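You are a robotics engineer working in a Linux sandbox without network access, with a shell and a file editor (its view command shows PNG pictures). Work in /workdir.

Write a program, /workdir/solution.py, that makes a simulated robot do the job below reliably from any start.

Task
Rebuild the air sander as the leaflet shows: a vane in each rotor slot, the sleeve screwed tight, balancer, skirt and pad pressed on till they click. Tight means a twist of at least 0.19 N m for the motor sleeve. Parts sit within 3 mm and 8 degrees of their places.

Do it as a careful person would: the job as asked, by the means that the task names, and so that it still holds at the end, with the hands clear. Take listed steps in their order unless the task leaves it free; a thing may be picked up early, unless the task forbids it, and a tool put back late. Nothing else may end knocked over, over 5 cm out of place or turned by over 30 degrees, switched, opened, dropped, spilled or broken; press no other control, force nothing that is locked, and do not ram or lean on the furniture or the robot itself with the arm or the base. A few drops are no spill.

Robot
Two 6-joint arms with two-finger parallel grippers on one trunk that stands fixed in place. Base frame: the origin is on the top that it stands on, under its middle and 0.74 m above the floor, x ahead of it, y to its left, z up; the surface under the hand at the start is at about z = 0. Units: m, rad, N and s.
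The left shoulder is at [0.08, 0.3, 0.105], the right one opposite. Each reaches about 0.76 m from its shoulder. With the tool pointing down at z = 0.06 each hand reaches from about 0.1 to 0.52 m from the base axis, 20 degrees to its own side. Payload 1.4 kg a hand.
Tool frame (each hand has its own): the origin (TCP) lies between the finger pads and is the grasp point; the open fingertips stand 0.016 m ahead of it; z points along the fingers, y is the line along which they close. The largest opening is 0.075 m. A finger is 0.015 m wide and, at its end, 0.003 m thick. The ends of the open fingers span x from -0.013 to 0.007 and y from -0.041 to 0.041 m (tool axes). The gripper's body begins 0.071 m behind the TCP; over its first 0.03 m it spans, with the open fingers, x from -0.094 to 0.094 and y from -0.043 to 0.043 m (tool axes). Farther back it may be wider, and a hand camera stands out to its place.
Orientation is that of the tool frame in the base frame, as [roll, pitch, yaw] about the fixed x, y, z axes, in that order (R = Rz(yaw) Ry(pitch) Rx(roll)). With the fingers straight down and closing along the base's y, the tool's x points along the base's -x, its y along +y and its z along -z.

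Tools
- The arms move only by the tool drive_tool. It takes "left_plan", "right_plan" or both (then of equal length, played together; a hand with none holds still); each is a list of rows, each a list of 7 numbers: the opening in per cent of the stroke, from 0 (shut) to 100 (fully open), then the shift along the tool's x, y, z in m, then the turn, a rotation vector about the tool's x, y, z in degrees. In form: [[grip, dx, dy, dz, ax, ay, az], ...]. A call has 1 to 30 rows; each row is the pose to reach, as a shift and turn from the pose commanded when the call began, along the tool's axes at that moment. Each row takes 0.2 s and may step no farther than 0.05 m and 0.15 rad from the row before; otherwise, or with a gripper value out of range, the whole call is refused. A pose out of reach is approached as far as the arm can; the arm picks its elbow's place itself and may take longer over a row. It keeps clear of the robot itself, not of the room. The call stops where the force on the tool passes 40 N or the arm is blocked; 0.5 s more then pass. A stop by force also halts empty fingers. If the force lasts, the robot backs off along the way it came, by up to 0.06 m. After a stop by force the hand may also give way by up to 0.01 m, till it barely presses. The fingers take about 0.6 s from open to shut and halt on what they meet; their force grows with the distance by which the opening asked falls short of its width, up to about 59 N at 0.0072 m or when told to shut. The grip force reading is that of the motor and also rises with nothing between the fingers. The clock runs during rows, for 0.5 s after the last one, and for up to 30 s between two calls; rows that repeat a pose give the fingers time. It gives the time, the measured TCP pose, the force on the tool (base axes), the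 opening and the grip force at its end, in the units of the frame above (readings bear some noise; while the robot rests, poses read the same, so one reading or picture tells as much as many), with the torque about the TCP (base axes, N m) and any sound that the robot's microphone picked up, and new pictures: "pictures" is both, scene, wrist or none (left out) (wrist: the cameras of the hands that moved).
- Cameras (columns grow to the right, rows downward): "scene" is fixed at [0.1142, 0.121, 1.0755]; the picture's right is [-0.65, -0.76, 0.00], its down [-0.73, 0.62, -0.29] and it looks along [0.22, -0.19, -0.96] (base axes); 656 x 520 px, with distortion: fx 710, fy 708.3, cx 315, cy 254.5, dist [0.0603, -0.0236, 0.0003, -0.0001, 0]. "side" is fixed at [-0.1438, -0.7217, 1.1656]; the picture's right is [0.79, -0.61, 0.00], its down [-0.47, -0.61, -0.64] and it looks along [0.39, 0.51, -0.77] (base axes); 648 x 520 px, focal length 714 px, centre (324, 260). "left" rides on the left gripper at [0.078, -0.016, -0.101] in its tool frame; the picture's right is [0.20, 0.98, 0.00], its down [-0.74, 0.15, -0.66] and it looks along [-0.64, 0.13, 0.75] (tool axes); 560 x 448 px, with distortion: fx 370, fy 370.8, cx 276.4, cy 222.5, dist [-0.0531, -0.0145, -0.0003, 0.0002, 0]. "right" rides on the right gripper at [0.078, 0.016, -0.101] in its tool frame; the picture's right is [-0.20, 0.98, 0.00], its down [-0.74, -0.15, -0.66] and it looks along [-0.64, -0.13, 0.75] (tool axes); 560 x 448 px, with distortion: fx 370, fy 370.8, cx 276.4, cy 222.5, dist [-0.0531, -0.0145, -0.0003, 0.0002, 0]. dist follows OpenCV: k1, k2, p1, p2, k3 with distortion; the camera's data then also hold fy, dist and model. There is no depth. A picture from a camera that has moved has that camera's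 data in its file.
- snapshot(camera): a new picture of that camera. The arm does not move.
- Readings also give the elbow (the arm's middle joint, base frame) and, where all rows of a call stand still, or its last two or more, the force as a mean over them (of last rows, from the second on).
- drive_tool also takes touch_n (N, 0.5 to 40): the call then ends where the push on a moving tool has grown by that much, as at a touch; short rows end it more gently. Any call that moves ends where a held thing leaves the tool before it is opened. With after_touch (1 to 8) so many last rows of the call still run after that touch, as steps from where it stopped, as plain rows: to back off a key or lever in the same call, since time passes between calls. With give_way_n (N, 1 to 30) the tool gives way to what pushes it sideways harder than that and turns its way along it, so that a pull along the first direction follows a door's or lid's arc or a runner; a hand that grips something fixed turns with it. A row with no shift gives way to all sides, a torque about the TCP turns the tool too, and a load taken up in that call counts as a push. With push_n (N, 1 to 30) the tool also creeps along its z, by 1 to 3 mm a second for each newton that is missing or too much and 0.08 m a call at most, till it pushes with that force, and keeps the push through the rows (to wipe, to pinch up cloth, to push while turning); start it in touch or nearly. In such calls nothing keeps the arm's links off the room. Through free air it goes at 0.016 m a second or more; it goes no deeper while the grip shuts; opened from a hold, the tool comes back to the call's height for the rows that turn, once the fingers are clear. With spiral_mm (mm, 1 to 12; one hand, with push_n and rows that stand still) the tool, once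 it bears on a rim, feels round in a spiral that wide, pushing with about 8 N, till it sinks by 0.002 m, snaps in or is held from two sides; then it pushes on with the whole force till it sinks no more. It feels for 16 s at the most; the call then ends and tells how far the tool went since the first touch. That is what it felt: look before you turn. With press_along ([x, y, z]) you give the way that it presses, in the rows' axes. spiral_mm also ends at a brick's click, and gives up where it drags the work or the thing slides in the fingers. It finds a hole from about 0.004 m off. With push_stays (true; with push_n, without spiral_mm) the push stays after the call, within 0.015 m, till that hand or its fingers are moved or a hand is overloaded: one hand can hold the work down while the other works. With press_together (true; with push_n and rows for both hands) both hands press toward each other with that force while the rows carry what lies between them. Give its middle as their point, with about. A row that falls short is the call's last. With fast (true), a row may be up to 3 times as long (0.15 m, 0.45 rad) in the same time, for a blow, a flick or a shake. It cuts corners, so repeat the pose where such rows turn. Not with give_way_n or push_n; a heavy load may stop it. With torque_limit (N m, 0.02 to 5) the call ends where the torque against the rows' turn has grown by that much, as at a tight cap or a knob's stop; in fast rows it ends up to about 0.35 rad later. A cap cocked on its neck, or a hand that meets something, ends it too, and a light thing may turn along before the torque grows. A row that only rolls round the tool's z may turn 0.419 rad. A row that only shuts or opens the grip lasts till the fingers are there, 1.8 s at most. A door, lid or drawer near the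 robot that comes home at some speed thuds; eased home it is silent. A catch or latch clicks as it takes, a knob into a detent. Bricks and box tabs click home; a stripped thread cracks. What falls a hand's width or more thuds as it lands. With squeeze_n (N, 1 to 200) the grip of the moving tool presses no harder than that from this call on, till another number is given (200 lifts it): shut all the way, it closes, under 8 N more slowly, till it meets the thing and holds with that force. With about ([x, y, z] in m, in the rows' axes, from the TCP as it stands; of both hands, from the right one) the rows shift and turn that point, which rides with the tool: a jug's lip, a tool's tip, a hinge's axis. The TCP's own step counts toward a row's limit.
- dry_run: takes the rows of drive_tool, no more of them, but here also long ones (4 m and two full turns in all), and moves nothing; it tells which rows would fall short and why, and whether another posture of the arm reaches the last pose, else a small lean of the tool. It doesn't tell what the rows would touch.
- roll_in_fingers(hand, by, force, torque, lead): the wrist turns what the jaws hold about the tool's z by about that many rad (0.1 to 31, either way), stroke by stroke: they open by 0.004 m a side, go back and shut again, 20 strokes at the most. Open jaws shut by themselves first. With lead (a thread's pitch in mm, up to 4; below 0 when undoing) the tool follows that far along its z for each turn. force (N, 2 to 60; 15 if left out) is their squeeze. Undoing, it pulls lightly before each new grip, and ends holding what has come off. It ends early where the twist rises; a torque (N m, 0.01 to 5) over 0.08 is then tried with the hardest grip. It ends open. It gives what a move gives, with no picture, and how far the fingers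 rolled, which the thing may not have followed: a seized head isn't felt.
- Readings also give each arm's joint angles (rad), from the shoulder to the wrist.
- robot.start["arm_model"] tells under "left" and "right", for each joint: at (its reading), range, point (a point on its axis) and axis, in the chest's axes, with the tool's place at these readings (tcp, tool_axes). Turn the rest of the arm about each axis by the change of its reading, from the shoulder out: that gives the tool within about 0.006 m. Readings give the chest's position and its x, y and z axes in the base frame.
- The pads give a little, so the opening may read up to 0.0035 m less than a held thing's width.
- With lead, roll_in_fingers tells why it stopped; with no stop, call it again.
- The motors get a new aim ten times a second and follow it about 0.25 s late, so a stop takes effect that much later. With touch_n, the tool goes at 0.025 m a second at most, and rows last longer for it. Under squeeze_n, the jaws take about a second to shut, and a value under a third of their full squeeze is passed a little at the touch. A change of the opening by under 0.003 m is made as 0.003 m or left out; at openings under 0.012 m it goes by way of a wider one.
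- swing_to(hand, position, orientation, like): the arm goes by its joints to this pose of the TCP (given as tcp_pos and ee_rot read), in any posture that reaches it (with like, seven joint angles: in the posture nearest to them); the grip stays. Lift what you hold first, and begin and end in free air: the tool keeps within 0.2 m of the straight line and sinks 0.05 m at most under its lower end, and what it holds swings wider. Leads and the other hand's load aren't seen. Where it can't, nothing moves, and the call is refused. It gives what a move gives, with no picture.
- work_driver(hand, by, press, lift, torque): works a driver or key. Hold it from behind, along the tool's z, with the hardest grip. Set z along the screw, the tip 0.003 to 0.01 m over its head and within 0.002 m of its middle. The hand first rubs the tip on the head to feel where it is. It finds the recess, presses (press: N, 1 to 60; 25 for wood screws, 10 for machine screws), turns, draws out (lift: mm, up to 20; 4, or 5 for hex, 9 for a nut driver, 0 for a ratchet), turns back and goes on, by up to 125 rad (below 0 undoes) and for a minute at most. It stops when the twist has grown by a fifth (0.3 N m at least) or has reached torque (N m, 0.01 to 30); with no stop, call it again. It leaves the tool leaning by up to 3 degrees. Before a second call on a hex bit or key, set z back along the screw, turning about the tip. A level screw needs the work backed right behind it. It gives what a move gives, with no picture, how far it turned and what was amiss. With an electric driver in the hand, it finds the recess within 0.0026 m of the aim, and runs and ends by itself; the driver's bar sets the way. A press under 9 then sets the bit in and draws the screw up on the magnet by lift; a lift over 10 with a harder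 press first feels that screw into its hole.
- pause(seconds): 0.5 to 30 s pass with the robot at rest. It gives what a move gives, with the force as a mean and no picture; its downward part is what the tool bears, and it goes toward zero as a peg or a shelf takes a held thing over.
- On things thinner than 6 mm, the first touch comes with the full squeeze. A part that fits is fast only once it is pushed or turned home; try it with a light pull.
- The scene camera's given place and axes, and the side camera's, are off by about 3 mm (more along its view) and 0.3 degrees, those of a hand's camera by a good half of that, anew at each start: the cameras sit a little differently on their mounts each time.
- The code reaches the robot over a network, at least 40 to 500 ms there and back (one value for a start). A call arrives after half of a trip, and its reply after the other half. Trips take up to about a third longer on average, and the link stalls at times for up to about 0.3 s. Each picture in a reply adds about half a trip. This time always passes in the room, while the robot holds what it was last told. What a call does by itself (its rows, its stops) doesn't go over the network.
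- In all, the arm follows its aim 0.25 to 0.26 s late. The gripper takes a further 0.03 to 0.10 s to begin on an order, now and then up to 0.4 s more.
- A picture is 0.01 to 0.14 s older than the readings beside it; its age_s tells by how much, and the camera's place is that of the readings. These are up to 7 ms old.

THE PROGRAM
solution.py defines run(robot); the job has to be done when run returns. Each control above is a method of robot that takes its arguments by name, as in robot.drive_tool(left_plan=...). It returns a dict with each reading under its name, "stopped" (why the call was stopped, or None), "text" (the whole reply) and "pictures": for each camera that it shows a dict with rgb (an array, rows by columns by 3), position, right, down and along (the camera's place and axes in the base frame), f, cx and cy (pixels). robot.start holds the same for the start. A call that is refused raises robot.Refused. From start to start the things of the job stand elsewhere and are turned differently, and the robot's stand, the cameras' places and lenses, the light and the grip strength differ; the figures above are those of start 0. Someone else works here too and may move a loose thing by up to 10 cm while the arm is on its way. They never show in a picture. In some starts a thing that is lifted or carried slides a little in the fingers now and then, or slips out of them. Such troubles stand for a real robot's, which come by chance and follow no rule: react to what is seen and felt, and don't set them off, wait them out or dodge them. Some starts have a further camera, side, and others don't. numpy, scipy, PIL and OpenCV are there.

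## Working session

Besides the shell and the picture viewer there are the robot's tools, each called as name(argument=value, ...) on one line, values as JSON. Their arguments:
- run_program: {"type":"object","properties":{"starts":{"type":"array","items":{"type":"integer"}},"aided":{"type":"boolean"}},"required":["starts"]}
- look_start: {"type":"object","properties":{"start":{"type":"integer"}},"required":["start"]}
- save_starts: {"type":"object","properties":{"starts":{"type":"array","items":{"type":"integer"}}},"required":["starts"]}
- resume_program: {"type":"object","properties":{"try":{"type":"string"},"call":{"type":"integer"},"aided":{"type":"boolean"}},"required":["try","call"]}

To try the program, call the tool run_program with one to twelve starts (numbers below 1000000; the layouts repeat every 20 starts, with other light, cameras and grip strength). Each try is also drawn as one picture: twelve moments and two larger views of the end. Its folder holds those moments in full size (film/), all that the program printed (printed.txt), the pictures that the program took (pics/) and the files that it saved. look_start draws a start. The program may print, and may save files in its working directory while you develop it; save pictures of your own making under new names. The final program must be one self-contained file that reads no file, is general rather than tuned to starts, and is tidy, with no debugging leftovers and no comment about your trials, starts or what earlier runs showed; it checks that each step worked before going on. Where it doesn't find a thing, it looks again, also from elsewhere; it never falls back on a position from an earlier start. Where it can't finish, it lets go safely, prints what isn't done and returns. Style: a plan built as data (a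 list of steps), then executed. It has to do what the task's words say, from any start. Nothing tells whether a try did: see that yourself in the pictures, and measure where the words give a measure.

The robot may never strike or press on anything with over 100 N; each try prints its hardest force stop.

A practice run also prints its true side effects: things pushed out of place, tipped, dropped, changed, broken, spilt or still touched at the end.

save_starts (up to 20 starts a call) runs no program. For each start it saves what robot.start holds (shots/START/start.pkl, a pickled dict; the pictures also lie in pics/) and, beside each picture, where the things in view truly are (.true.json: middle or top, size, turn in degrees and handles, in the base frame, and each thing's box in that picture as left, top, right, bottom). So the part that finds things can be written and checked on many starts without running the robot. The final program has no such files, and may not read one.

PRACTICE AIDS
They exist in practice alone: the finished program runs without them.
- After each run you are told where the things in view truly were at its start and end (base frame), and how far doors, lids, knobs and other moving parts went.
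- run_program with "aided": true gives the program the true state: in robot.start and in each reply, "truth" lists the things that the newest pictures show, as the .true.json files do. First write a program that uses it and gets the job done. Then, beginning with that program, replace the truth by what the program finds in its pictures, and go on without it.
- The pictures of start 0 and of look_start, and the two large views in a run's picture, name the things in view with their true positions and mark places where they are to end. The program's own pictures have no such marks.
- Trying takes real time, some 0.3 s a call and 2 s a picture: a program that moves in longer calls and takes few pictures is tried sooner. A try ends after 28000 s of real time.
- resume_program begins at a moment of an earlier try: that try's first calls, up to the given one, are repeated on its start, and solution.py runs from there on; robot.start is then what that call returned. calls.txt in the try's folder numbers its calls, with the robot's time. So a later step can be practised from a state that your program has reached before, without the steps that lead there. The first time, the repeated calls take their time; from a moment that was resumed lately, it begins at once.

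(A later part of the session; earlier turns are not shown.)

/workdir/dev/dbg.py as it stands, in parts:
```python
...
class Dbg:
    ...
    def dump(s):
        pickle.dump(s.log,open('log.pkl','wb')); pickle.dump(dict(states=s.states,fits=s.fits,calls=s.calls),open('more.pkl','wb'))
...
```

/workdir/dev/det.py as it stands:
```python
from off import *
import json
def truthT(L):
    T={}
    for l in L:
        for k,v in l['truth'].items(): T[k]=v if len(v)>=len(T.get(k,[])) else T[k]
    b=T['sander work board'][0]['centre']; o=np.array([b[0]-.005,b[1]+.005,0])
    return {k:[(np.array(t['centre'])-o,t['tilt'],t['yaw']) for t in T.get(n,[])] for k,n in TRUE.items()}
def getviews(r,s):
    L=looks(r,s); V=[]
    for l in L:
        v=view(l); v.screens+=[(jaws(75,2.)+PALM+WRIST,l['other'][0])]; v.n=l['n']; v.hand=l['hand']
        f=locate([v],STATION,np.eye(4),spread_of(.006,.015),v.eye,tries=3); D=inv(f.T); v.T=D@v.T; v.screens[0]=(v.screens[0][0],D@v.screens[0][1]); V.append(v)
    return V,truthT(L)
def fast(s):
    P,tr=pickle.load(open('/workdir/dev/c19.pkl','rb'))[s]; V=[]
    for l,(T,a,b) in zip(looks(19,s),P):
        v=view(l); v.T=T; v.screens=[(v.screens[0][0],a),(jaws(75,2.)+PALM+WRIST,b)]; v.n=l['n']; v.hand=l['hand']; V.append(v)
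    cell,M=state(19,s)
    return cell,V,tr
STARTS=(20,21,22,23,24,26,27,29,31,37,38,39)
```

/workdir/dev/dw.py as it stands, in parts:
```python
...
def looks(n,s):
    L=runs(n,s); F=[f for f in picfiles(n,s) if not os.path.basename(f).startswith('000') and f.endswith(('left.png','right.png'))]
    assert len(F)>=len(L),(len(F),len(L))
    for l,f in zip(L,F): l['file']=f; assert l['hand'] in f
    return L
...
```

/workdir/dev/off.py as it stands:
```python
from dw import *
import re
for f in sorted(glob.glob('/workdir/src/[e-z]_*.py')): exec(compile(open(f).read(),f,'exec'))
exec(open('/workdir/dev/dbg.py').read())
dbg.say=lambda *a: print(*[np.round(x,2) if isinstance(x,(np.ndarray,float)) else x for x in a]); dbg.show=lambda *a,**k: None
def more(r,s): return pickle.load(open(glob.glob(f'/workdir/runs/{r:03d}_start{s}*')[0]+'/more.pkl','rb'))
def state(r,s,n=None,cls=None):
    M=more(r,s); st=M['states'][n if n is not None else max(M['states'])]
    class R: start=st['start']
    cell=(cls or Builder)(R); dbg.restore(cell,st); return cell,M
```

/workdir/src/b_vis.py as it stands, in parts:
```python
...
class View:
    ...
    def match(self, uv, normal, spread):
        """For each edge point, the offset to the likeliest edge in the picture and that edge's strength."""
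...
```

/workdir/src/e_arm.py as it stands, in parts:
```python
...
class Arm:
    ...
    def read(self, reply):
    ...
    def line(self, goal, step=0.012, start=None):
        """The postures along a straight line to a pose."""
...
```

View /workdir/runs/028_start73/film.png

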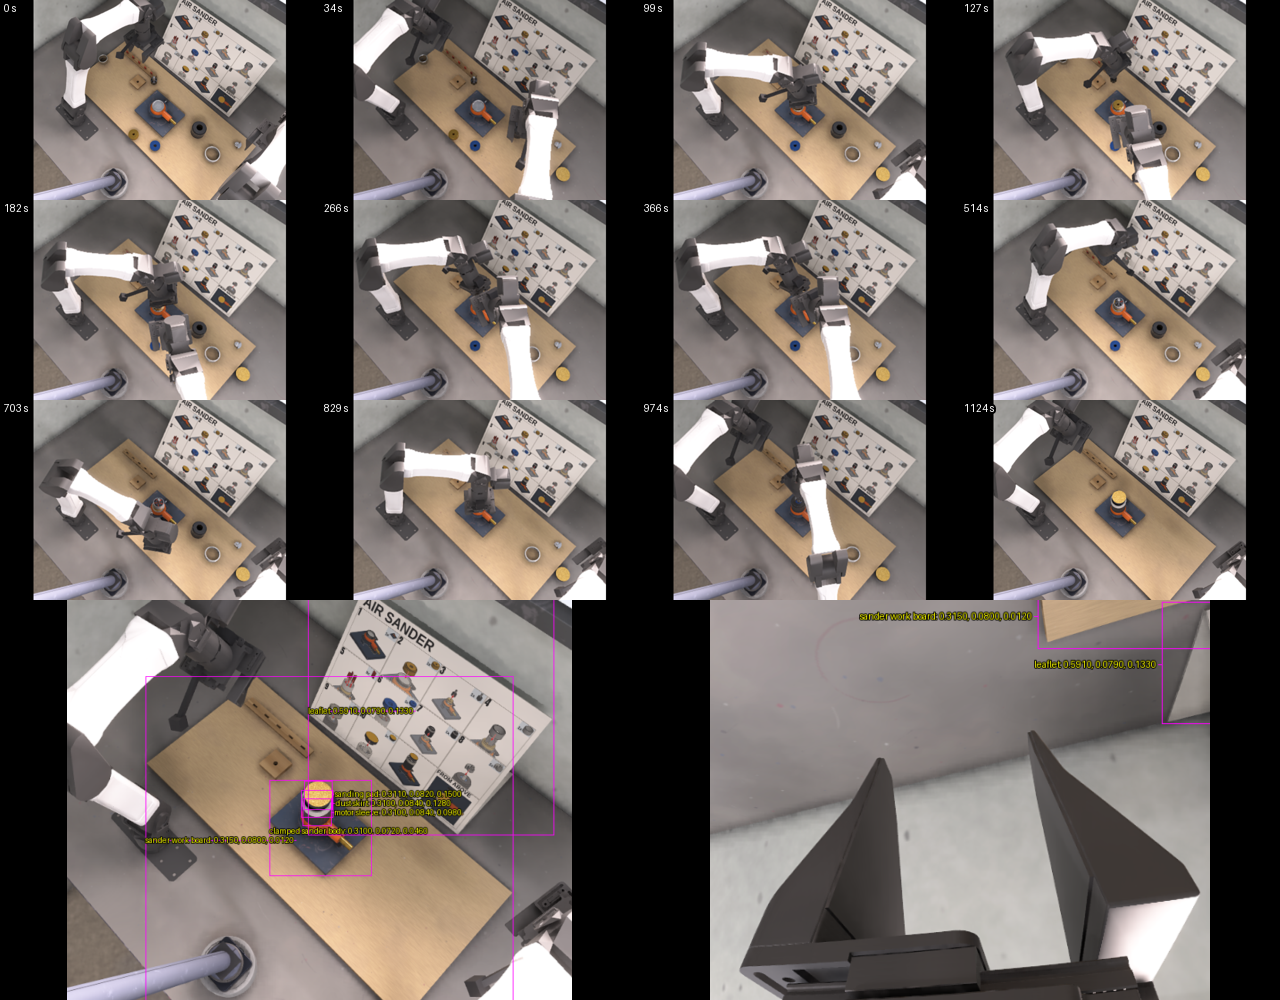

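```bash
cd /workdir/dev; ./lg 28 73 95 125 "step " | head -40; ./lg 28 73 195 290 "step \|look "| head -120
```

```text
[95 156s] look left q=0.63 n=52 d= [-0.09 -0.16 0.13 0.1 0.17 -0.79]
[95 156s] fit cylinder q=0.40 n=144 at [ 4.74 341.69 11.72] up [-0.25 -0.08] yaw 0.1 d [ 0.42 0.56 -0.1 3.81 -6.67 0.01]
[98 159s] look left q=0.58 n=51 d= [ 0.07 0.7 -0.37 1.74 0.79 0.9 ]
[98 159s] fit cylinder q=0.39 n=145 at [ 4.81 341.78 11.63] up [-0.22 -0.13] yaw 0.1 d [ 0.08 0.07 -0.09 0.85 0.52 0.01]
[100 162s] shut cylinder 38.5 58.3
[102 163s] look left q=0.58 n=66 d= [-0.15 0.14 -0.15 1.19 0.19 -0.45]
[102 163s] fit cylinder q=0.28 n=146 at [ 6.03 341.9 33.42] up [-0.91 -0.48] yaw 0.2 d [-0.13 0.78 -0.56 3.42 -4.44 0.07]
[102 163s] FAILED the cylinder is not to be seen in the jaws
[102 163s] === mark 102 failed real 357
[105 172s] === mark 105 cylinder above real 373
[106 172s] look left q=0.63 n=269 d= [ 0.51 0.83 -0.38 0.45 1.01 1.09]
[107 172s] look right q=0.71 n=494 d= [ 0.23 0.71 0.52 1.66 0.35 -0.01]
[107 172s] fit cylinder q=0.49 n=227 at [ -4.22 -1.03 145.85] up [ 0.21 -0.4 ] yaw -75.9 d [ 0.21 0.41 0.27 3.05 -5.14 -0.04]
[107 172s] fit rear plate q=0.42 n=192 at [-0.08 0.16 73.59] up [-0.73 -0.52] yaw 14.9 d [-0.15 -0. -0.11 -0.01 -0.24 -0.05]
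[107 172s] align [-0.06 4.04 1.16 -6.94 -3.67 14.91]
[109 174s] look left q=0.62 n=278 d= [ 0.84 0.26 0.15 -1.01 -0.76 2.26]
[110 174s] look right q=0.71 n=492 d= [-0.22 -0.01 -0.38 -0.04 1.4 0.62]
[110 174s] fit cylinder q=0.48 n=234 at [ -1.82 0.94 145.7 ] up [-0.41 -0.75] yaw -72.4 d [ 0.09 0.06 0.01 0.57 -3.11 -0.02]
[110 174s] fit rear plate q=0.44 n=191 at [-0.17 0.24 73.62] up [-0.76 -0.5 ] yaw 14.9 d [-0.09 0.08 0.03 -0.31 -0.55 -0.14]
[110 174s] align [ 1.23 1.12 1.3 -12.89 7.4 -46.16]
[112 176s] look left q=0.61 n=274 d= [ 0.05 -0.16 -0.13 -0.94 1.38 -0.81]
[113 176s] look right q=0.71 n=492 d= [-0.23 0.03 -0.41 -0.24 1.52 0.7 ]
[113 176s] fit cylinder q=0.47 n=235 at [ -1.28 0.64 146.5 ] up [-0.54 -0.77] yaw -72.4 d [-0.02 0.09 0.07 2.16 -0.91 -0. ]
[113 176s] fit rear plate q=0.42 n=192 at [-0.25 0.07 73.56] up [-0.73 -0.6 ] yaw 14.9 d [-0.08 -0.19 -0.06 1.71 0.44 0.48]
[113 176s] align [ 0.96 0.55 0.5 -13.15 9.77 -46.24]
[115 180s] look left q=0.61 n=260 d= [-0.16 0.1 -0.41 -0.83 0.64 0.31]
[116 180s] look right q=0.71 n=487 d= [-0.21 0.07 -0.32 0.19 1.55 0.92]
[116 180s] fit cylinder q=0.57 n=207 at [-1.11 -1. 93.74] up [ 0.94 -0.46] yaw -75.4 d [-0.28 0.15 -0.29 7.45 13.26 -0.13]
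[116 180s] fit rear plate q=0.52 n=115 at [-0.01 0.13 74.77] up [-0.48 -0.59] yaw 15.0 d [ 0.28 0.06 1.21 -0.12 4.45 0.64]
[116 180s] align [ -0.7 1.17 0.77 -7.9 -16.35 6.56]
[118 182s] look left q=0.60 n=260 d= [-0.42 -0.27 0.04 0.07 -0.8 -1.29]
[119 182s] look right q=0.71 n=484 d= [-0.29 0.18 -0.18 0.02 1.77 1.05]
[119 182s] fit cylinder q=0.56 n=204 at [-0.31 -0.04 93.63] up [ 0.73 -0.94] yaw -76.7 d [ 0. -0.01 -0.04 1.83 2.85 -0. ]
[119 182s] fit rear plate q=0.55 n=112 at [ 0. 0.2 75.07] up [-0.36 -0.57] yaw 15.0 d [ 0.03 0.07 0.3 -0.36 1.99 0.3 ]
[119 182s] align [ -0.04 0.22 0.87 -16.14 -12.92 29.3 ]
[120 185s] sunk 0.76 [-2.79 19.53 -3.62 -4.57 -3.39 -1.51]
[121 185s] look left q=0.62 n=260 d= [-0.67 -0.51 -0.19 2.13 -0.51 -1.71]
[122 185s] look right q=0.69 n=486 d= [-0.33 0.18 -0.27 -0.32 1.78 1.08]
[122 185s] fit cylinder q=0.51 n=198 at [-0.7 0.46 89.37] up [ 2.23 -2.14] yaw -76.7 d [-0.09 0.22 -0.32 11.86 16.62 0.06]
[122 185s] seen [ -0.6 0.42 0.67 36.85 39.57 -29.24]
[195 268s] fit vane q=0.50 n=36 at [ 1.19 10.93 114.79] up [0.64 0.25] yaw -91.6 d [ 0.04 -0.09 -0.04 -0.06 1.01 -0.48]
[195 268s] fit rotor q=0.65 n=245 at [ 0.29 -0.43 80.96] up [-0.14 0.24] yaw 14.3 d [-0.02 0.01 0. -0.31 0.42 -7.01]
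[195 268s] align [ 0.27 -0.25 -0.34 4.08 -11.33 -36.19]
[197 273s] sunk 7.14 [-1.38 44.84 2.91 -2.35 -3.98 3.5 ]
[199 273s] fit vane q=0.45 n=29 at [ 1.36 10.64 111.65] up [ 1.38 -0.07] yaw -91.6 d [-0.09 -0.03 0.02 0.2 1.11 -0.25]
[199 273s] fit vane q=0.45 n=27 at [ 1.34 10.58 111.84] up [ 1.44 -0.29] yaw -91.7 d [-0.1 -0.13 0.21 3.95 2.18 -1.04]
[199 273s] seen [ 0.41 -0.09 7.88 5.51 25.02 35.81]
[199 273s] BLOCKED vane
[202 275s] fit vane q=0.59 n=41 at [ 0.05 11.8 113.5 ] up [ 0.43 -0.17] yaw -93.7 d [ 0.1 0.3 -0.11 0.38 -0.16 -0.15]
[202 275s] fit rotor q=0.63 n=240 at [ 0.21 -0.55 81. ] up [-0.15 0.23] yaw 14.9 d [-0.08 -0.13 0.04 0.14 -0.16 10.22]
[202 275s] align [ 1.2 0.75 1.01 -2.98 -7.57 9.17]
[205 277s] fit vane q=0.55 n=45 at [ -1.53 11.3 115.02] up [ 1.04 -0.02] yaw -92.4 d [ 0.05 -0.52 -0.22 0.02 0.27 -1.63]
[205 277s] fit rotor q=0.63 n=240 at [ 0.23 -0.65 80.99] up [-0.11 0.25] yaw 14.4 d [ 0.04 -0.09 -0. -0.41 0.6 -7.5 ]
[205 277s] align [ 0.74 2.43 -0.48 -0.52 -18.16 -21.11]
[208 280s] fit vane q=0.51 n=37 at [ 0.9 10.35 115.25] up [0.18 0.21] yaw -93.2 d [ 0.09 -0.19 -0.15 -0.56 0.3 -0.28]
[208 280s] fit rotor q=0.64 n=247 at [ 0.23 -0.65 80.98] up [-0.16 0.28] yaw 14.4 d [-0.02 0.02 -0.02 -0.4 -0.86 -1.04]
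[208 280s] align [-0.13 -0.06 -0.77 3.65 -3.24 -7.23]
[210 284s] sunk 7.05 [ 0.91 44.76 2.51 -4.43 -0.61 4.5 ]
[212 284s] fit vane q=0.47 n=28 at [ 1.03 10.11 111.26] up [ 1.04 -0.13] yaw -93.2 d [-0.14 0.03 -0.05 0.16 0.36 -0.69]
[212 284s] seen [ 0.19 -0.37 7.29 2.27 18.19 7.15]
[212 284s] BLOCKED vane
[215 286s] fit vane q=0.61 n=43 at [ -0.16 11.62 113.6 ] up [ 0.07 -0.08] yaw -93.6 d [ 0.07 0.26 -0.07 0.76 0.33 -0.41]
[215 286s] fit rotor q=0.64 n=240 at [ 0.27 -0.67 81.01] up [-0.15 0.3 ] yaw 14.5 d [ 0.05 -0.01 0.03 -0.39 0.31 2.06]
[215 286s] align [ 1.08 1.5 0.92 -1.39 -1.21 1.67]
[218 289s] fit vane q=0.56 n=28 at [ 1.48 10.2 114.17] up [0.02 0.21] yaw -93.0 d [-0.02 -0.07 0.17 0.2 0.75 -0.03]
[218 289s] fit rotor q=0.65 n=242 at [ 0.25 -0.58 80.96] up [-0.11 0.31] yaw 14.4 d [-0.01 0.09 -0.05 -0.09 0.68 -1.74]
[218 289s] align [ -0.32 -0.22 0.29 3.69 -0.31 -11.4 ]
[220 294s] sunk 7.18 [-0.43 43.85 3.48 -4.17 -2.73 2.03]
[222 294s] fit vane q=0.50 n=28 at [ 1.61 10.25 111.32] up [ 0.78 -0.17] yaw -92.9 d [-0.03 0.02 0.01 0.41 0.77 -0.54]
[222 294s] seen [ 0.72 -0.31 7.36 3.01 13.55 12.15]
[222 294s] BLOCKED vane
[225 296s] fit vane q=0.57 n=46 at [ -1.3 10.35 112.94] up [ 0.37 -0.18] yaw -93.7 d [ 0.1 -0.19 -0.03 0.58 0.4 -0.92]
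[225 296s] fit rotor q=0.64 n=232 at [ 0.25 -0.66 80.99] up [-0.1 0.34] yaw 14.6 d [ 0.01 -0.06 0.03 -0.61 0.21 4.29]
[225 296s] align [-0.29 1.72 1.56 -3.09 -6.53 5.38]
[228 298s] fit vane q=0.56 n=40 at [ -0.02 10.58 114.68] up [-0.86 -0.02] yaw -95.0 d [-0.03 0.21 0.17 0.29 -0.6 1.05]
[228 298s] fit rotor q=0.64 n=239 at [ 0.23 -0.71 80.98] up [-0.07 0.34] yaw 14.9 d [-0. -0.06 -0.01 0.03 0.46 4.79]
[228 298s] align [ 0.08 0.41 -0.21 -0.55 14.99 34.17]
[231 300s] fit vane q=0.54 n=38 at [ 0.43 10.92 114.92] up [-1.2 -0.03] yaw -95.5 d [-0.04 0.18 0.06 0.25 -0.46 0.53]
[231 300s] fit rotor q=0.65 n=238 at [ 0.18 -0.72 81.01] up [-0.09 0.33] yaw 14.6 d [-0.06 -0.02 0.03 0.18 -0.46 -6.05]
[231 300s] align [ 0.47 -0. -0.41 -0.98 20.95 35.6 ]
[234 302s] fit vane q=0.59 n=42 at [ -0.59 10.48 113.37] up [-0.11 -0.17] yaw -94.0 d [ 0.05 -0.12 -0.05 -0.04 -0.43 0.27]
[234 302s] fit rotor q=0.65 n=236 at [ 0.13 -0.82 81.03] up [-0.09 0.32] yaw 14.8 d [-0.05 -0.1 0.02 0.06 0.02 3.55]
[234 302s] align [ 0.06 0.9 1.16 -3.06 1.97 13.65]
[237 305s] fit vane q=0.52 n=39 at [ 0.13 10.65 113.49] up [-0.64 -0.19] yaw -94.8 d [-0.07 0.26 0.03 1.14 0.08 0.03]
[237 305s] fit rotor q=0.64 n=237 at [ 0.19 -0.77 81. ] up [-0.12 0.33] yaw 14.7 d [ 0.05 0.05 -0.03 -0.18 -0.38 -1.24]
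[237 305s] align [ 0.22 0.26 1.01 -3.37 11.16 25.49]
[240 307s] fit vane q=0.51 n=39 at [ 0.2 10.8 113.94] up [-0.69 -0.21] yaw -94.8 d [ 0.02 0.22 0.1 0.9 0.25 -0.07]
[240 307s] fit rotor q=0.65 n=238 at [ 0.2 -0.77 81. ] up [-0.16 0.32] yaw 14.6 d [-0.01 -0.01 0. 0.33 -0.82 -0.94]
[240 307s] align [ 0.39 0.2 0.56 -3.74 12.06 25.15]
[243 309s] fit vane q=0.48 n=37 at [ 0.56 10.58 114.02] up [-0.97 -0.17] yaw -95.2 d [-0.02 -0.18 -0.03 -0.19 0.12 0.02]
[243 309s] fit rotor q=0.65 n=236 at [ 0.22 -0.83 81.03] up [-0.2 0.3] yaw 14.7 d [-0. -0.07 0.03 0.34 -0.59 1.24]
[243 309s] align [ 0.26 -0.19 0.51 -3.23 16.79 33.15]
[246 312s] fit vane q=0.50 n=36 at [ 0.65 10.55 114.02] up [-0.96 -0.17] yaw -95.2 d [ 0.04 -0.16 -0.02 -0. -0.36 -0.32]
[246 312s] fit rotor q=0.66 n=236 at [ 0.22 -0.78 81.02] up [-0.19 0.29] yaw 14.7 d [ 0.01 0.04 -0.01 0.09 0.19 -0.99]
[246 312s] align [ 0.2 -0.25 0.51 -3.17 16.69 32.23]
[248 316s] sunk 7.35 [ 0.32 37.95 8.09 -11.27 -0.64 2.66]
[250 316s] fit vane q=0.43 n=34 at [ 0.85 10.46 111.71] up [-0.07 -0.58] yaw -95.2 d [-0.05 0.01 0.09 0.38 0.09 -0.32]
[250 316s] fit vane q=0.44 n=33 at [ 0.86 10.53 111.74] up [-0.11 -0.94] yaw -95.2 d [-0.05 0.02 0.12 6.69 -0.57 -0.14]
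[250 316s] seen [ 0.1 0.18 7.72 16.5 -1.65 -31.78]
[250 316s] BLOCKED vane
[253 318s] fit vane q=0.61 n=41 at [ -0.43 10.55 113.29] up [ 0.38 -0.51] yaw -93.3 d [ 0.01 0.04 -0.07 0.11 -0.25 0.53]
[253 318s] fit rotor q=0.65 n=234 at [ 0.28 -0.76 80.99] up [-0.15 0.28] yaw 14.6 d [ 0.07 0.02 -0.03 0.16 0.58 -1.36]
[253 318s] align [ 0.09 1.28 1.21 -8.84 -6.69 -2.18]
[256 321s] fit vane q=0.47 n=34 at [ 0.87 10.4 114.38] up [-0.66 -0.3 ] yaw -94.3 d [ 0.02 -0.18 0.01 -0.18 -0.1 0.88]
[256 321s] fit rotor q=0.64 n=240 at [ 0.22 -0.78 81.03] up [-0.13 0.28] yaw 14.7 d [-0.05 -0.03 0.04 0.05 0.49 2.05]
[256 321s] align [ 0.06 -0.08 0.15 -5.32 11.51 18.27]
[258 326s] sunk 7.6 [ -0.03 38.05 8.22 -12.22 0.23 3.72]
[260 326s] fit vane q=0.46 n=27 at [ 1.14 10.17 111.53] up [ 0.46 -0.65] yaw -94.3 d [-0.06 0.02 -0.03 0.3 1. -0. ]
[260 326s] seen [ 0.36 -0.18 7.5 11.31 8.13 -17.38]
[260 326s] BLOCKED vane
[263 328s] fit vane q=0.50 n=38 at [ 0.49 10.67 114.81] up [ 0.17 -0.17] yaw -93.4 d [ 0.04 0.27 -0.01 0.7 -0.45 0.62]
[263 328s] fit rotor q=0.63 n=241 at [ 0.25 -0.85 80.99] up [-0.14 0.26] yaw 14.8 d [ 0.02 -0.08 -0.04 0.37 -0.19 2.28]
[263 328s] align [ 0.38 1.12 -0.32 -2.94 -3.06 4.08]
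[266 330s] fit vane q=0.57 n=28 at [ 1.59 10.65 114.89] up [-0.45 -0.14] yaw -94.3 d [ 0.01 -0. 0.05 0.13 0.24 0. ]
[266 330s] fit rotor q=0.64 n=243 at [ 0.23 -0.88 81.02] up [-0.13 0.25] yaw 14.8 d [-0.02 -0.03 0.03 0.07 0.09 -1.13]
[266 330s] align [ 0.46 0.02 -0.38 -2.59 7.89 18.39]
[268 335s] sunk 7.71 [ 0.57 43.08 2.14 -6.28 -0.12 2.28]
[270 335s] fit vane q=0.51 n=27 at [ 1.75 10.28 111.62] up [ 0.61 -0.22] yaw -94.2 d [-0.13 -0.06 0.07 0.04 0.82 0.4 ]
[270 335s] seen [ 0.97 0.04 7.61 3.73 10.63 -16.19]
[270 335s] BLOCKED vane
[273 337s] fit vane q=0.54 n=38 at [ 0.6 11. 115.35] up [-0.02 0.36] yaw -92.8 d [ 0.07 0.21 -0.01 0.42 -0.39 0.56]
[273 337s] fit rotor q=0.64 n=245 at [ 0.27 -0.87 81.01] up [-0.17 0.26] yaw 14.7 d [ 0.03 0.01 -0. -0.2 -0.66 -0.29]
[273 337s] align [ 0.73 -0.55 -0.84 6.23 0.3 -7.35]
[276 339s] fit vane q=0.64 n=40 at [ 0.02 11.01 115.23] up [0.37 0.31] yaw -92.3 d [ 0.08 -0.02 -0.06 0.18 -0.54 -0.08]
[276 339s] fit rotor q=0.63 n=243 at [ 0.28 -0.91 81.03] up [-0.19 0.26] yaw 14.9 d [-0. -0.04 0.02 0.15 -0.36 1.78]
[276 339s] align [ 0.76 -0. -0.71 5.33 -6.44 -15.39]
[279 342s] fit vane q=0.63 n=40 at [ -0. 10.92 115.06] up [0.32 0.33] yaw -92.3 d [ 0.03 -0.04 -0.01 -0.39 -0.77 0.77]
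[279 342s] fit rotor q=0.62 n=244 at [ 0.26 -0.96 81.05] up [-0.18 0.25] yaw 14.8 d [-0.02 -0.05 0.02 0.03 0.25 -0.16]
[279 342s] align [ 0.72 0.01 -0.52 5.67 -5.65 -15.56]
[281 347s] sunk 6.97 [-0.16 41.73 5.09 -8.77 -1.28 0.76]
[283 347s] fit vane q=0.47 n=38 at [ 0.18 10.5 111.45] up [ 1.4 -0.01] yaw -92.3 d [-0.11 0.05 0.05 0.19 0.87 -0.54]
[283 347s] seen [-0.59 0.34 7.41 0.3 24.37 15.45]
[283 347s] BLOCKED vane
[283 347s] FAILED the vane would not go in
[283 347s] === mark 283 failed real 894
[284 347s] fit vane q=0.51 n=27 at [ 0.3 10.67 111.66] up [ 1.42 -0.61] yaw -92.3 d [ 0.05 0.07 0.19 10.72 0.31 -0.26]
[288 354s] === mark 288 vane above real 909
[290 354s] fit vane q=0.63 n=46 at [ 0.98 17.73 120.45] up [0.05 0.05] yaw -93.4 d [ 0.07 -0.35 -0.22 -0.24 0.11 -1.9 ]
[290 354s] fit rotor q=0.64 n=253 at [ 0.18 -0.76 81.01] up [-0.12 0.35] yaw 15.3 d [-0.06 0.24 -0.03 -1.69 1.02 7.52]
[290 354s] align [-0.67 0.17 1.56 0.96 -0.87 11.17]
```

```bash
cd /workdir/dev; cat ovs.py; python3 - <<'E'
from det import *
L=looks(28,73)
T={}
for l in L:
    for k,v in l['truth'].items(): T[k]=v
    if 'sander work board' in T and 125<l['n']<450:
        b=T['sander work board'][0]['centre']; o=np.array([b[0]-.005,b[1]+.005,0])
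        t=l['truth']
        if l['hand']=='right':
            print(l['n'],[(k[:6],np.round((np.array(x['centre'])-o)*1e3,1).tolist(),x['tilt'],x['yaw']) for k in ('rotor','motor cylinder','vane') for x in t.get(k,[]) if x['centre'][2]>.06])
E
```

```text
"""ovs.py run start:call,call ... : montage of overlays from several starts"""
from mont import *
r=int(sys.argv[1]); F=[]
for a in sys.argv[2:]:
    s,c=a.split(':'); d=f'/workdir/runs/{r:03d}_start{s}'
    for n in c.split(','):
        k=None
        if '/' in n: n,k=n.split('/')
        G=sorted(glob.glob(d+f'/o_{int(n):04d}_*.jpg')); F+=[G[int(i)] for i in k] if k else G
print(len(F)); F=F[:20]; n=4 if len(F)<=12 else 5; z=340 if n==4 else 272
save('a',grid([cv2.resize(cv2.imread(f)[...,::-1],(z,z),interpolation=cv2.INTER_AREA) for f in F],n))
126 [('rotor', [0.0, 0.0, 109.0], 0, 159.0), ('motor ', [0.0, 0.0, 100.0], 0, 82.0)]
143 [('rotor', [0.0, 0.0, 109.0], 0, 159.0), ('motor ', [0.0, 0.0, 100.0], 0, 82.0), ('vane', [-20.0, 6.0, 128.0], 2, -22.0)]
146 [('rotor', [0.0, 0.0, 109.0], 0, 159.0), ('motor ', [0.0, 0.0, 100.0], 0, 82.0), ('vane', [-10.0, 4.0, 123.0], 1, -22.0)]
149 [('rotor', [0.0, 0.0, 109.0], 0, 159.0), ('motor ', [0.0, 0.0, 100.0], 0, 82.0), ('vane', [-10.0, 3.0, 113.0], 3, -22.0)]
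153 [('rotor', [0.0, 0.0, 109.0], 0, 159.0), ('motor ', [0.0, 0.0, 100.0], 0, 82.0), ('vane', [-10.0, 4.0, 101.0], 0, -21.0)]
171 [('rotor', [0.0, 0.0, 109.0], 0, 159.0), ('motor ', [0.0, 0.0, 100.0], 0, 82.0), ('vane', [-3.0, 19.0, 131.0], 1, -94.0), ('vane', [-10.0, 4.0, 101.0], 0, -21.0)]
174 [('rotor', [0.0, 0.0, 109.0], 0, 159.0), ('motor ', [0.0, 0.0, 100.0], 0, 82.0), ('vane', [0.0, 12.0, 122.0], 1, -93.0), ('vane', [-10.0, 4.0, 101.0], 0, -21.0)]
177 [('rotor', [0.0, 0.0, 109.0], 0, 159.0), ('motor ', [0.0, 0.0, 100.0], 0, 82.0), ('vane', [1.0, 11.0, 126.0], 0, -91.0), ('vane', [-10.0, 4.0, 101.0], 0, -21.0)]
180 [('rotor', [0.0, 0.0, 109.0], 0, 159.0), ('motor ', [0.0, 0.0, 100.0], 0, 82.0), ('vane', [1.0, 11.0, 126.0], 1, -90.0), ('vane', [-10.0, 4.0, 101.0], 0, -21.0)]
183 [('rotor', [0.0, 0.0, 109.0], 0, 159.0), ('motor ', [0.0, 0.0, 100.0], 0, 82.0), ('vane', [1.0, 11.0, 124.0], 1, -91.0), ('vane', [-10.0, 4.0, 101.0], 0, -21.0)]
186 [('rotor', [0.0, 0.0, 109.0], 0, 159.0), ('motor ', [0.0, 0.0, 100.0], 0, 82.0), ('vane', [1.0, 11.0, 124.0], 1, -91.0), ('vane', [-10.0, 4.0, 101.0], 0, -21.0)]
189 [('rotor', [0.0, 0.0, 109.0], 0, 159.0), ('motor ', [0.0, 0.0, 100.0], 0, 82.0), ('vane', [1.0, 11.0, 124.0], 1, -91.0), ('vane', [-10.0, 4.0, 101.0], 0, -21.0)]
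192 [('rotor', [0.0, 0.0, 109.0], 0, 159.0), ('motor ', [0.0, 0.0, 100.0], 0, 82.0), ('vane', [1.0, 10.0, 124.0], 1, -91.0), ('vane', [-10.0, 4.0, 101.0], 0, -21.0)]
195 [('rotor', [0.0, 0.0, 109.0], 0, 159.0), ('motor ', [0.0, 0.0, 100.0], 0, 82.0), ('vane', [1.0, 10.0, 124.0], 0, -91.0), ('vane', [-10.0, 4.0, 101.0], 0, -21.0)]
199 [('rotor', [0.0, 0.0, 109.0], 0, 159.0), ('motor ', [0.0, 0.0, 100.0], 0, 82.0), ('vane', [2.0, 10.0, 121.0], 1, -91.0), ('vane', [-10.0, 4.0, 101.0], 0, -21.0)]
202 [('rotor', [0.0, 0.0, 109.0], 0, 159.0), ('motor ', [0.0, 0.0, 100.0], 0, 82.0), ('vane', [0.0, 11.0, 123.0], 0, -93.0), ('vane', [-10.0, 4.0, 101.0], 0, -21.0)]
205 [('rotor', [0.0, 0.0, 109.0], 0, 159.0), ('motor ', [0.0, 0.0, 100.0], 0, 82.0), ('vane', [-1.0, 11.0, 124.0], 1, -92.0), ('vane', [-10.0, 4.0, 101.0], 0, -21.0)]
208 [('rotor', [0.0, 0.0, 109.0], 0, 159.0), ('motor ', [0.0, 0.0, 100.0], 0, 82.0), ('vane', [1.0, 10.0, 125.0], 0, -93.0), ('vane', [-10.0, 4.0, 101.0], 0, -21.0)]
212 [('rotor', [0.0, -1.0, 109.0], 0, 159.0), ('motor ', [0.0, 0.0, 100.0], 0, 82.0), ('vane', [1.0, 9.0, 121.0], 1, -93.0), ('vane', [-10.0, 3.0, 101.0], 0, -21.0)]
215 [('rotor', [0.0, -1.0, 109.0], 0, 159.0), ('motor ', [0.0, 0.0, 100.0], 0, 82.0), ('vane', [0.0, 11.0, 123.0], 0, -93.0), ('vane', [-10.0, 3.0, 101.0], 0, -21.0)]
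218 [('rotor', [0.0, -1.0, 109.0], 0, 159.0), ('motor ', [0.0, 0.0, 100.0], 0, 82.0), ('vane', [2.0, 10.0, 124.0], 1, -92.0), ('vane', [-10.0, 3.0, 101.0], 0, -21.0)]
222 [('rotor', [0.0, -1.0, 109.0], 0, 159.0), ('motor ', [0.0, 0.0, 100.0], 0, 82.0), ('vane', [2.0, 9.0, 121.0], 0, -92.0), ('vane', [-10.0, 3.0, 101.0], 0, -21.0)]
225 [('rotor', [0.0, -1.0, 109.0], 0, 159.0), ('motor ', [0.0, 0.0, 100.0], 0, 82.0), ('vane', [-1.0, 10.0, 123.0], 0, -93.0), ('vane', [-10.0, 3.0, 101.0], 0, -21.0)]
228 [('rotor', [0.0, -1.0, 109.0], 0, 159.0), ('motor ', [0.0, 0.0, 100.0], 0, 82.0), ('vane', [0.0, 10.0, 124.0], 1, -95.0), ('vane', [-10.0, 3.0, 101.0], 0, -21.0)]
231 [('rotor', [0.0, -1.0, 109.0], 0, 159.0), ('motor ', [0.0, 0.0, 100.0], 0, 82.0), ('vane', [0.0, 10.0, 124.0], 2, -95.0), ('vane', [-10.0, 3.0, 101.0], 0, -21.0)]
234 [('rotor', [0.0, -1.0, 109.0], 0, 159.0), ('motor ', [0.0, 0.0, 100.0], 0, 82.0), ('vane', [0.0, 10.0, 123.0], 1, -94.0), ('vane', [-10.0, 3.0, 101.0], 0, -21.0)]
237 [('rotor', [0.0, -1.0, 109.0], 0, 159.0), ('motor ', [0.0, 0.0, 100.0], 0, 82.0), ('vane', [0.0, 10.0, 123.0], 1, -94.0), ('vane', [-10.0, 3.0, 101.0], 0, -21.0)]
240 [('rotor', [0.0, -1.0, 109.0], 0, 159.0), ('motor ', [0.0, 0.0, 100.0], 0, 82.0), ('vane', [0.0, 9.0, 123.0], 1, -94.0), ('vane', [-10.0, 3.0, 101.0], 0, -21.0)]
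243 [('rotor', [0.0, -1.0, 109.0], 0, 159.0), ('motor ', [0.0, 0.0, 100.0], 0, 82.0), ('vane', [1.0, 9.0, 123.0], 1, -95.0), ('vane', [-10.0, 3.0, 101.0], 0, -21.0)]
246 [('rotor', [0.0, -1.0, 109.0], 0, 159.0), ('motor ', [0.0, 0.0, 100.0], 0, 82.0), ('vane', [1.0, 9.0, 123.0], 2, -95.0), ('vane', [-10.0, 3.0, 101.0], 0, -21.0)]
250 [('rotor', [0.0, -1.0, 109.0], 0, 158.0), ('motor ', [0.0, -1.0, 100.0], 0, 82.0), ('vane', [1.0, 9.0, 121.0], 1, -95.0), ('vane', [-10.0, 3.0, 101.0], 0, -22.0)]
253 [('rotor', [0.0, -1.0, 109.0], 0, 159.0), ('motor ', [0.0, -1.0, 100.0], 0, 82.0), ('vane', [0.0, 9.0, 123.0], 0, -93.0), ('vane', [-10.0, 3.0, 101.0], 0, -22.0)]
256 [('rotor', [0.0, -1.0, 109.0], 0, 159.0), ('motor ', [0.0, -1.0, 100.0], 0, 82.0), ('vane', [1.0, 9.0, 124.0], 1, -94.0), ('vane', [-10.0, 3.0, 101.0], 0, -22.0)]
260 [('rotor', [0.0, -1.0, 109.0], 0, 159.0), ('motor ', [0.0, -1.0, 100.0], 0, 82.0), ('vane', [1.0, 9.0, 121.0], 0, -94.0), ('vane', [-10.0, 3.0, 101.0], 0, -22.0)]
263 [('rotor', [0.0, -1.0, 109.0], 0, 159.0), ('motor ', [0.0, -1.0, 100.0], 0, 82.0), ('vane', [1.0, 9.0, 124.0], 1, -93.0), ('vane', [-10.0, 3.0, 101.0], 0, -22.0)]
266 [('rotor', [0.0, -1.0, 109.0], 0, 159.0), ('motor ', [0.0, -1.0, 100.0], 0, 82.0), ('vane', [2.0, 9.0, 124.0], 1, -94.0), ('vane', [-10.0, 3.0, 101.0], 0, -22.0)]
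270 [('rotor', [0.0, -1.0, 109.0], 0, 159.0), ('motor ', [0.0, -1.0, 100.0], 0, 82.0), ('vane', [2.0, 9.0, 121.0], 1, -94.0), ('vane', [-10.0, 3.0, 101.0], 0, -22.0)]
273 [('rotor', [0.0, -1.0, 109.0], 0, 159.0), ('motor ', [0.0, -1.0, 100.0], 0, 82.0), ('vane', [1.0, 10.0, 125.0], 1, -93.0), ('vane', [-10.0, 3.0, 101.0], 0, -22.0)]
276 [('rotor', [0.0, -1.0, 109.0], 0, 159.0), ('motor ', [0.0, -1.0, 100.0], 0, 82.0), ('vane', [0.0, 10.0, 125.0], 1, -92.0), ('vane', [-10.0, 3.0, 101.0], 0, -22.0)]
279 [('rotor', [0.0, -1.0, 109.0], 0, 159.0), ('motor ', [0.0, -1.0, 100.0], 0, 82.0), ('vane', [0.0, 10.0, 124.0], 1, -92.0), ('vane', [-10.0, 3.0, 101.0], 0, -22.0)]
283 [('rotor', [0.0, -1.0, 109.0], 0, 159.0), ('motor ', [0.0, -1.0, 100.0], 0, 82.0), ('vane', [1.0, 9.0, 121.0], 1, -92.0), ('vane', [-10.0, 3.0, 101.0], 0, -22.0)]
290 [('rotor', [0.0, -1.0, 109.0], 0, 159.0), ('motor ', [0.0, -1.0, 100.0], 0, 82.0), ('vane', [1.0, 16.0, 130.0], 1, -93.0), ('vane', [-10.0, 3.0, 101.0], 0, -22.0)]
293 [('rotor', [0.0, -1.0, 109.0], 0, 159.0), ('motor ', [0.0, -1.0, 100.0], 0, 82.0), ('vane', [2.0, 10.0, 124.0], 2, -92.0), ('vane', [-10.0, 3.0, 101.0], 0, -22.0)]
296 [('rotor', [0.0, -1.0, 109.0], 0, 159.0), ('motor ', [0.0, -1.0, 100.0], 0, 82.0), ('vane', [1.0, 10.0, 124.0], 1, -91.0), ('vane', [-10.0, 3.0, 101.0], 0, -22.0)]
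299 [('rotor', [0.0, -1.0, 109.0], 0, 159.0), ('motor ', [0.0, -1.0, 100.0], 0, 82.0), ('vane', [1.0, 10.0, 124.0], 1, -91.0), ('vane', [-10.0, 3.0, 101.0], 0, -22.0)]
302 [('rotor', [0.0, -1.0, 109.0], 0, 159.0), ('motor ', [0.0, -1.0, 100.0], 0, 82.0), ('vane', [1.0, 9.0, 124.0], 2, -92.0), ('vane', [-10.0, 3.0, 101.0], 0, -22.0)]
306 [('rotor', [0.0, -1.0, 109.0], 0, 159.0), ('motor ', [0.0, -1.0, 100.0], 0, 82.0), ('vane', [2.0, 9.0, 121.0], 2, -92.0), ('vane', [-10.0, 3.0, 101.0], 0, -22.0)]
309 [('rotor', [0.0, -1.0, 109.0], 0, 159.0), ('motor ', [0.0, -1.0, 100.0], 0, 82.0), ('vane', [2.0, 9.0, 124.0], 1, -92.0), ('vane', [-10.0, 3.0, 101.0], 0, -22.0)]
312 [('rotor', [0.0, -1.0, 109.0], 0, 159.0), ('motor ', [0.0, -1.0, 100.0], 0, 82.0), ('vane', [1.0, 9.0, 124.0], 1, -92.0), ('vane', [-10.0, 3.0, 101.0], 0, -22.0)]
316 [('rotor', [0.0, -1.0, 109.0], 0, 159.0), ('motor ', [0.0, -1.0, 100.0], 0, 82.0), ('vane', [1.0, 9.0, 121.0], 1, -91.0), ('vane', [-10.0, 3.0, 101.0], 0, -22.0)]
319 [('rotor', [0.0, -1.0, 109.0], 0, 159.0), ('motor ', [0.0, -1.0, 100.0], 0, 82.0), ('vane', [2.0, 9.0, 123.0], 1, -93.0), ('vane', [-10.0, 3.0, 101.0], 0, -22.0)]
322 [('rotor', [0.0, -1.0, 109.0], 0, 159.0), ('motor ', [0.0, -1.0, 100.0], 0, 82.0), ('vane', [1.0, 9.0, 124.0], 1, -92.0), ('vane', [-10.0, 3.0, 101.0], 0, -22.0)]
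326 [('rotor', [0.0, -2.0, 109.0], 0, 159.0), ('motor ', [0.0, -1.0, 100.0], 0, 82.0), ('vane', [2.0, 9.0, 121.0], 1, -92.0), ('vane', [-10.0, 3.0, 101.0], 0, -22.0)]
329 [('rotor', [0.0, -1.0, 109.0], 0, 159.0), ('motor ', [0.0, -1.0, 100.0], 0, 82.0), ('vane', [1.0, 9.0, 125.0], 2, -93.0), ('vane', [-10.0, 3.0, 101.0], 0, -22.0)]
332 [('rotor', [0.0, -1.0, 109.0], 0, 159.0), ('motor ', [0.0, -1.0, 100.0], 0, 82.0), ('vane', [1.0, 9.0, 123.0], 1, -92.0), ('vane', [-10.0, 3.0, 101.0], 0, -22.0)]
336 [('rotor', [0.0, -2.0, 109.0], 0, 159.0), ('motor ', [0.0, -1.0, 100.0], 0, 82.0), ('vane', [1.0, 9.0, 121.0], 1, -92.0), ('vane', [-10.0, 3.0, 101.0], 0, -22.0)]
339 [('rotor', [0.0, -2.0, 109.0], 0, 159.0), ('motor ', [0.0, -1.0, 100.0], 0, 82.0), ('vane', [1.0, 9.0, 122.0], 1, -92.0), ('vane', [-10.0, 3.0, 101.0], 0, -22.0)]
342 [('rotor', [0.0, -2.0, 109.0], 0, 159.0), ('motor ', [0.0, -1.0, 100.0], 0, 82.0), ('vane', [1.0, 9.0, 123.0], 1, -92.0), ('vane', [-10.0, 3.0, 101.0], 0, -22.0)]
346 [('rotor', [0.0, -2.0, 109.0], 0, 159.0), ('motor ', [0.0, -1.0, 100.0], 0, 82.0), ('vane', [1.0, 9.0, 121.0], 1, -92.0), ('vane', [-10.0, 2.0, 101.0], 0, -22.0)]
349 [('rotor', [0.0, -2.0, 109.0], 0, 159.0), ('motor ', [0.0, -1.0, 100.0], 0, 82.0), ('vane', [1.0, 9.0, 125.0], 2, -93.0), ('vane', [-10.0, 2.0, 101.0], 0, -22.0)]
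352 [('rotor', [0.0, -2.0, 109.0], 0, 159.0), ('motor ', [0.0, -1.0, 100.0], 0, 82.0), ('vane', [2.0, 9.0, 125.0], 2, -93.0), ('vane', [-10.0, 2.0, 101.0], 0, -22.0)]
356 [('rotor', [1.0, -2.0, 109.0], 0, 159.0), ('motor ', [0.0, -1.0, 100.0], 0, 82.0), ('vane', [2.0, 8.0, 121.0], 1, -93.0), ('vane', [-10.0, 2.0, 101.0], 0, -22.0)]
359 [('rotor', [1.0, -2.0, 109.0], 0, 159.0), ('motor ', [0.0, -1.0, 100.0], 0, 82.0), ('vane', [1.0, 9.0, 125.0], 2, -92.0), ('vane', [-10.0, 2.0, 101.0], 0, -22.0)]
362 [('rotor', [1.0, -2.0, 109.0], 0, 159.0), ('motor ', [0.0, -1.0, 100.0], 0, 82.0), ('vane', [0.0, 9.0, 125.0], 1, -92.0), ('vane', [-10.0, 2.0, 101.0], 0, -22.0)]
366 [('rotor', [1.0, -2.0, 109.0], 0, 159.0), ('motor ', [0.0, -1.0, 100.0], 0, 82.0), ('vane', [1.0, 9.0, 121.0], 1, -92.0), ('vane', [-10.0, 2.0, 101.0], 0, -22.0)]
395 [('rotor', [0.0, -2.0, 109.0], 0, 160.0), ('motor ', [0.0, -1.0, 100.0], 0, 82.0), ('vane', [3.0, 19.0, 130.0], 2, -93.0), ('vane', [-10.0, 2.0, 101.0], 0, -22.0)]
398 [('rotor', [0.0, -2.0, 109.0], 0, 160.0), ('motor ', [0.0, -1.0, 100.0], 0, 82.0), ('vane', [2.0, 10.0, 123.0], 2, -93.0), ('vane', [-10.0, 2.0, 101.0], 0, -22.0)]
401 [('rotor', [0.0, -2.0, 109.0], 0, 160.0), ('motor ', [0.0, -1.0, 100.0], 0, 82.0), ('vane', [1.0, 10.0, 124.0], 2, -92.0), ('vane', [-10.0, 2.0, 101.0], 0, -22.0)]
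404 [('rotor', [0.0, -2.0, 109.0], 0, 160.0), ('motor ', [0.0, -1.0, 100.0], 0, 82.0), ('vane', [1.0, 9.0, 113.0], 4, -92.0), ('vane', [-10.0, 2.0, 101.0], 0, -22.0)]
408 [('rotor', [0.0, -2.0, 109.0], 0, 160.0), ('motor ', [0.0, -1.0, 100.0], 0, 82.0), ('vane', [1.0, 9.0, 101.0], 0, -92.0), ('vane', [-10.0, 2.0, 101.0], 0, -22.0)]
445 [('rotor', [1.0, -2.0, 109.0], 0, 45.0), ('motor ', [0.0, -1.0, 100.0], 0, 82.0), ('vane', [-10.0, 17.0, 135.0], 1, 118.0), ('vane', [11.0, -7.0, 101.0], 0, 159.0), ('vane', [9.0, 7.0, 101.0], 0, -129.0)]
448 [('rotor', [1.0, -2.0, 109.0], 0, 45.0), ('motor ', [0.0, -1.0, 100.0], 0, 82.0), ('vane', [-5.0, 8.0, 123.0], 1, 117.0), ('vane', [11.0, -7.0, 101.0], 0, 159.0), ('vane', [9.0, 7.0, 101.0], 0, -129.0)]
```

```bash
cd /workdir/dev; cat > vs.py <<'E'
import glob,re,sys,numpy as np
rows=[]
for d in sorted(sum([glob.glob(f'/workdir/runs/{int(r):03d}_start*') for r in sys.argv[1:]],[])):
    try: L=open(d+'/log.txt',errors='ignore').read().split('\n')
    except OSError: continue
    F={}; pre=None; kind=None
    for i,l in enumerate(L):
        m=re.match(r'\[(\d+) (\d+)s\]\s+(.*)',l)
        if not m: continue
        n,t,x=m.groups()
        m=re.match(r'fit (.*?) q=.* at \[(.*?)\] up \[(.*?)\] yaw (\S+)',x)
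        if m: F[m.group(1)]=(np.array(m.group(2).split(),float),np.array(m.group(3).split(),float),float(m.group(4)))
        if x.startswith('=== mark') and 'above' in x: kind=x.split()[3]
        if kind!='vane': continue
        def rel():
            (p,u,y),(rp,ru,ry)=F['vane'],F['rotor']; c=rp[:2]+np.radians(ru)*30; dd=p[:2]-c
            a=np.degrees(np.arctan2(dd[1],dd[0])); s=a-((a-ry+36)%72-36); e=np.array([np.cos(np.radians(s)),np.sin(np.radians(s))]); f=np.array([-e[1],e[0]])
            return dd@e,dd@f,(y-s+90)%180-90,u@e,u@f,p[2]
        if x.startswith('sunk'): pre=rel(); sunk=float(x.split()[1])
        if x.startswith('seen'): rows.append((d[-11:],int(n),sunk,*pre,*rel(),'BLOCKED' in L[i+1]))
import pickle; pickle.dump(rows,open('/tmp/vs.pkl','wb'))
A=np.array([r[2:] for r in rows],float); print(len(A),A[:,-1].sum())
np.set_printoptions(precision=2,suppress=True,linewidth=200)
for r in rows:
    if r[-1]: print(r[0],r[1],np.array(r[2:-1]))
ok=A[:,-1]==0
print('ok mean',A[ok].mean(0)); print('ok sd',A[ok].std(0)); print(np.percentile(A[ok],[2,10,90,98],axis=0))
import cv2
im=np.full((600,600,3),255,np.uint8)
for k in range(-2,3): cv2.line(im,(0,300+k*150),(600,300+k*150),(200,200,200)); cv2.line(im,(300+k*150,0),(300+k*150,600),(200,200,200))
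for a in A: cv2.circle(im,(int(300+(a[1]-11)*150),int(300-a[2]*150)),4,(0,0,255) if a[-1] else (0,160,0),-1)
cv2.imwrite('/workdir/v/a.png',im)
E
python3 vs.py 22 23 24 25 28
```

```text
111 28.0
/024_start2 274 [  7.07  10.82  -0.08  -1.3    0.49   0.69 115.24  10.07  -0.32  -1.3   -0.21   0.27 111.27]
/024_start6 162 [  6.89  10.65  -0.01  -0.9    0.08   0.5  114.94  10.12  -0.1   -0.9   -0.47   0.29 111.15]
/024_start6 319 [  6.71  11.19  -0.22   1.3    0.35  -0.25 114.44  10.82  -0.59   1.3    0.05  -0.84 111.11]
/024_start6 346 [  6.62  10.77  -0.43   2.8    0.46  -1.12 114.34  10.16  -0.77   2.7    0.12  -1.76 110.71]
/024_start6 373 [  6.27  11.37   0.57   2.     0.68  -1.17 114.63  11.19   0.43   2.     0.36  -1.69 111.42]
/024_start9 354 [  7.35  10.98   0.08  -2.7    0.29   0.82 114.57  10.12  -0.31  -2.8   -0.51   0.55 111.68]
025_start43 416 [  6.78  10.75   0.1   -2.7    0.02   1.09 114.06   9.81   0.06  -2.8   -1.11   1.06 111.15]
025_start43 441 [  7.16  10.83  -0.06  -1.6    0.58   0.25 114.59  10.22   0.04  -1.6    0.12   0.19 111.28]
025_start51 182 [  7.01  11.28  -0.2    0.6    0.08  -0.04 113.82  10.22  -0.62   0.7   -0.18  -0.23 111.34]
025_start51 322 [  6.45  10.74   0.33   0.1    0.69  -0.53 114.38  10.72   0.14   0.     0.49  -1.08 111.22]
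025_start51 391 [  6.72  10.74   0.03  -1.6   -0.21   0.3  113.48   9.6   -0.26  -1.6   -0.64   0.14 111.36]
025_start56 287 [  7.15  10.46   0.12   0.8   -0.3   -1.12 113.96  10.1    0.41   0.7   -0.66   0.09 110.87]
025_start58 363 [  6.89  10.39   0.01  -0.1    0.1   -0.1  115.49   9.58  -0.21  -0.3   -0.71  -0.58 110.73]
028_start67 234 [  6.65  10.96   0.02  -1.2    0.74   0.63 115.17  10.44  -0.31  -1.4    0.33  -0.06 111.29]
028_start73 199 [  7.14  11.27  -0.25   2.1    0.29  -0.62 114.79  10.93  -0.42   2.    -0.2   -1.46 111.84]
028_start73 212 [  7.05  10.88  -0.07   0.4    0.22  -0.17 115.25  10.65  -0.22   0.4   -0.06  -1.05 111.26]
028_start73 222 [  7.18  10.68  -0.62   0.6    0.21  -0.01 114.17  10.74  -0.74   0.7   -0.12  -0.79 111.32]
028_start73 250 [  7.35  11.19   0.11  -1.9   -0.22   0.95 114.02  11.18  -0.1   -1.9   -0.94   0.06 111.74]
028_start73 260 [  7.6   11.06  -0.08  -1.    -0.34   0.64 114.38  10.84  -0.36  -1.    -0.62  -0.5  111.53]
028_start73 270 [  7.71  11.46  -0.79  -1.1   -0.16   0.44 114.89  11.1   -0.97  -1.    -0.19  -0.62 111.62]
028_start73 283 [  6.97  11.72   0.82   0.9    0.35  -0.3  115.06  11.31   0.62   0.9    0.07  -1.4  111.45]
028_start73 306 [  7.13  11.53  -0.11   0.5    0.41  -0.25 114.57  11.05  -0.35   0.5    0.03  -1.28 111.52]
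028_start73 316 [  7.2   11.28   0.19   1.3   -0.05  -0.51 114.34  11.48   0.04   1.3   -0.42  -1.71 111.68]
028_start73 326 [  7.4   11.4   -0.24   0.2   -0.01  -0.34 114.2   11.17  -0.51   0.3   -0.27  -1.31 111.49]
028_start73 336 [  6.76  11.64   0.38   0.5   -0.05  -0.51 113.58  11.49   0.06   0.6   -0.32  -1.28 111.42]
028_start73 346 [  6.91  11.21  -0.05   0.5   -0.41  -0.32 113.19  10.3   -0.42   0.5   -0.42  -1.03 111.15]
028_start73 356 [  7.09  10.75  -0.7   -0.7    0.01   0.43 115.11  10.41  -1.01  -0.7   -0.49  -0.89 111.27]
028_start73 366 [  6.68  10.97   0.74   0.9    0.12  -0.54 115.15  11.04   0.5    1.    -0.35  -1.72 111.13]
ok mean [ -0.83  11.14   0.    -0.4    0.15   0.16 114.28  10.98  -0.08  -0.4   -1.21   0.14 103.27   0.  ]
ok sd [1.04 0.38 0.13 1.59 0.35 0.83 0.63 0.49 0.18 1.59 0.67 1.73 1.1  0.  ]
[[ -3.35  10.45  -0.24  -3.47  -0.61  -1.58 112.95  10.1   -0.5   -3.47  -2.2   -3.   100.45   0.  ]
 [ -2.13  10.63  -0.14  -2.58  -0.23  -1.   113.44  10.43  -0.28  -2.58  -1.95  -2.16 101.76   0.  ]
 [  0.45  11.65   0.15   1.7    0.46   1.19 115.01  11.59   0.11   1.7   -0.29   2.28 104.58   0.  ]
 [  1.07  11.98   0.24   2.74   0.9    1.9  115.46  12.07   0.32   2.71   0.09   3.04 105.4    0.  ]]
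```

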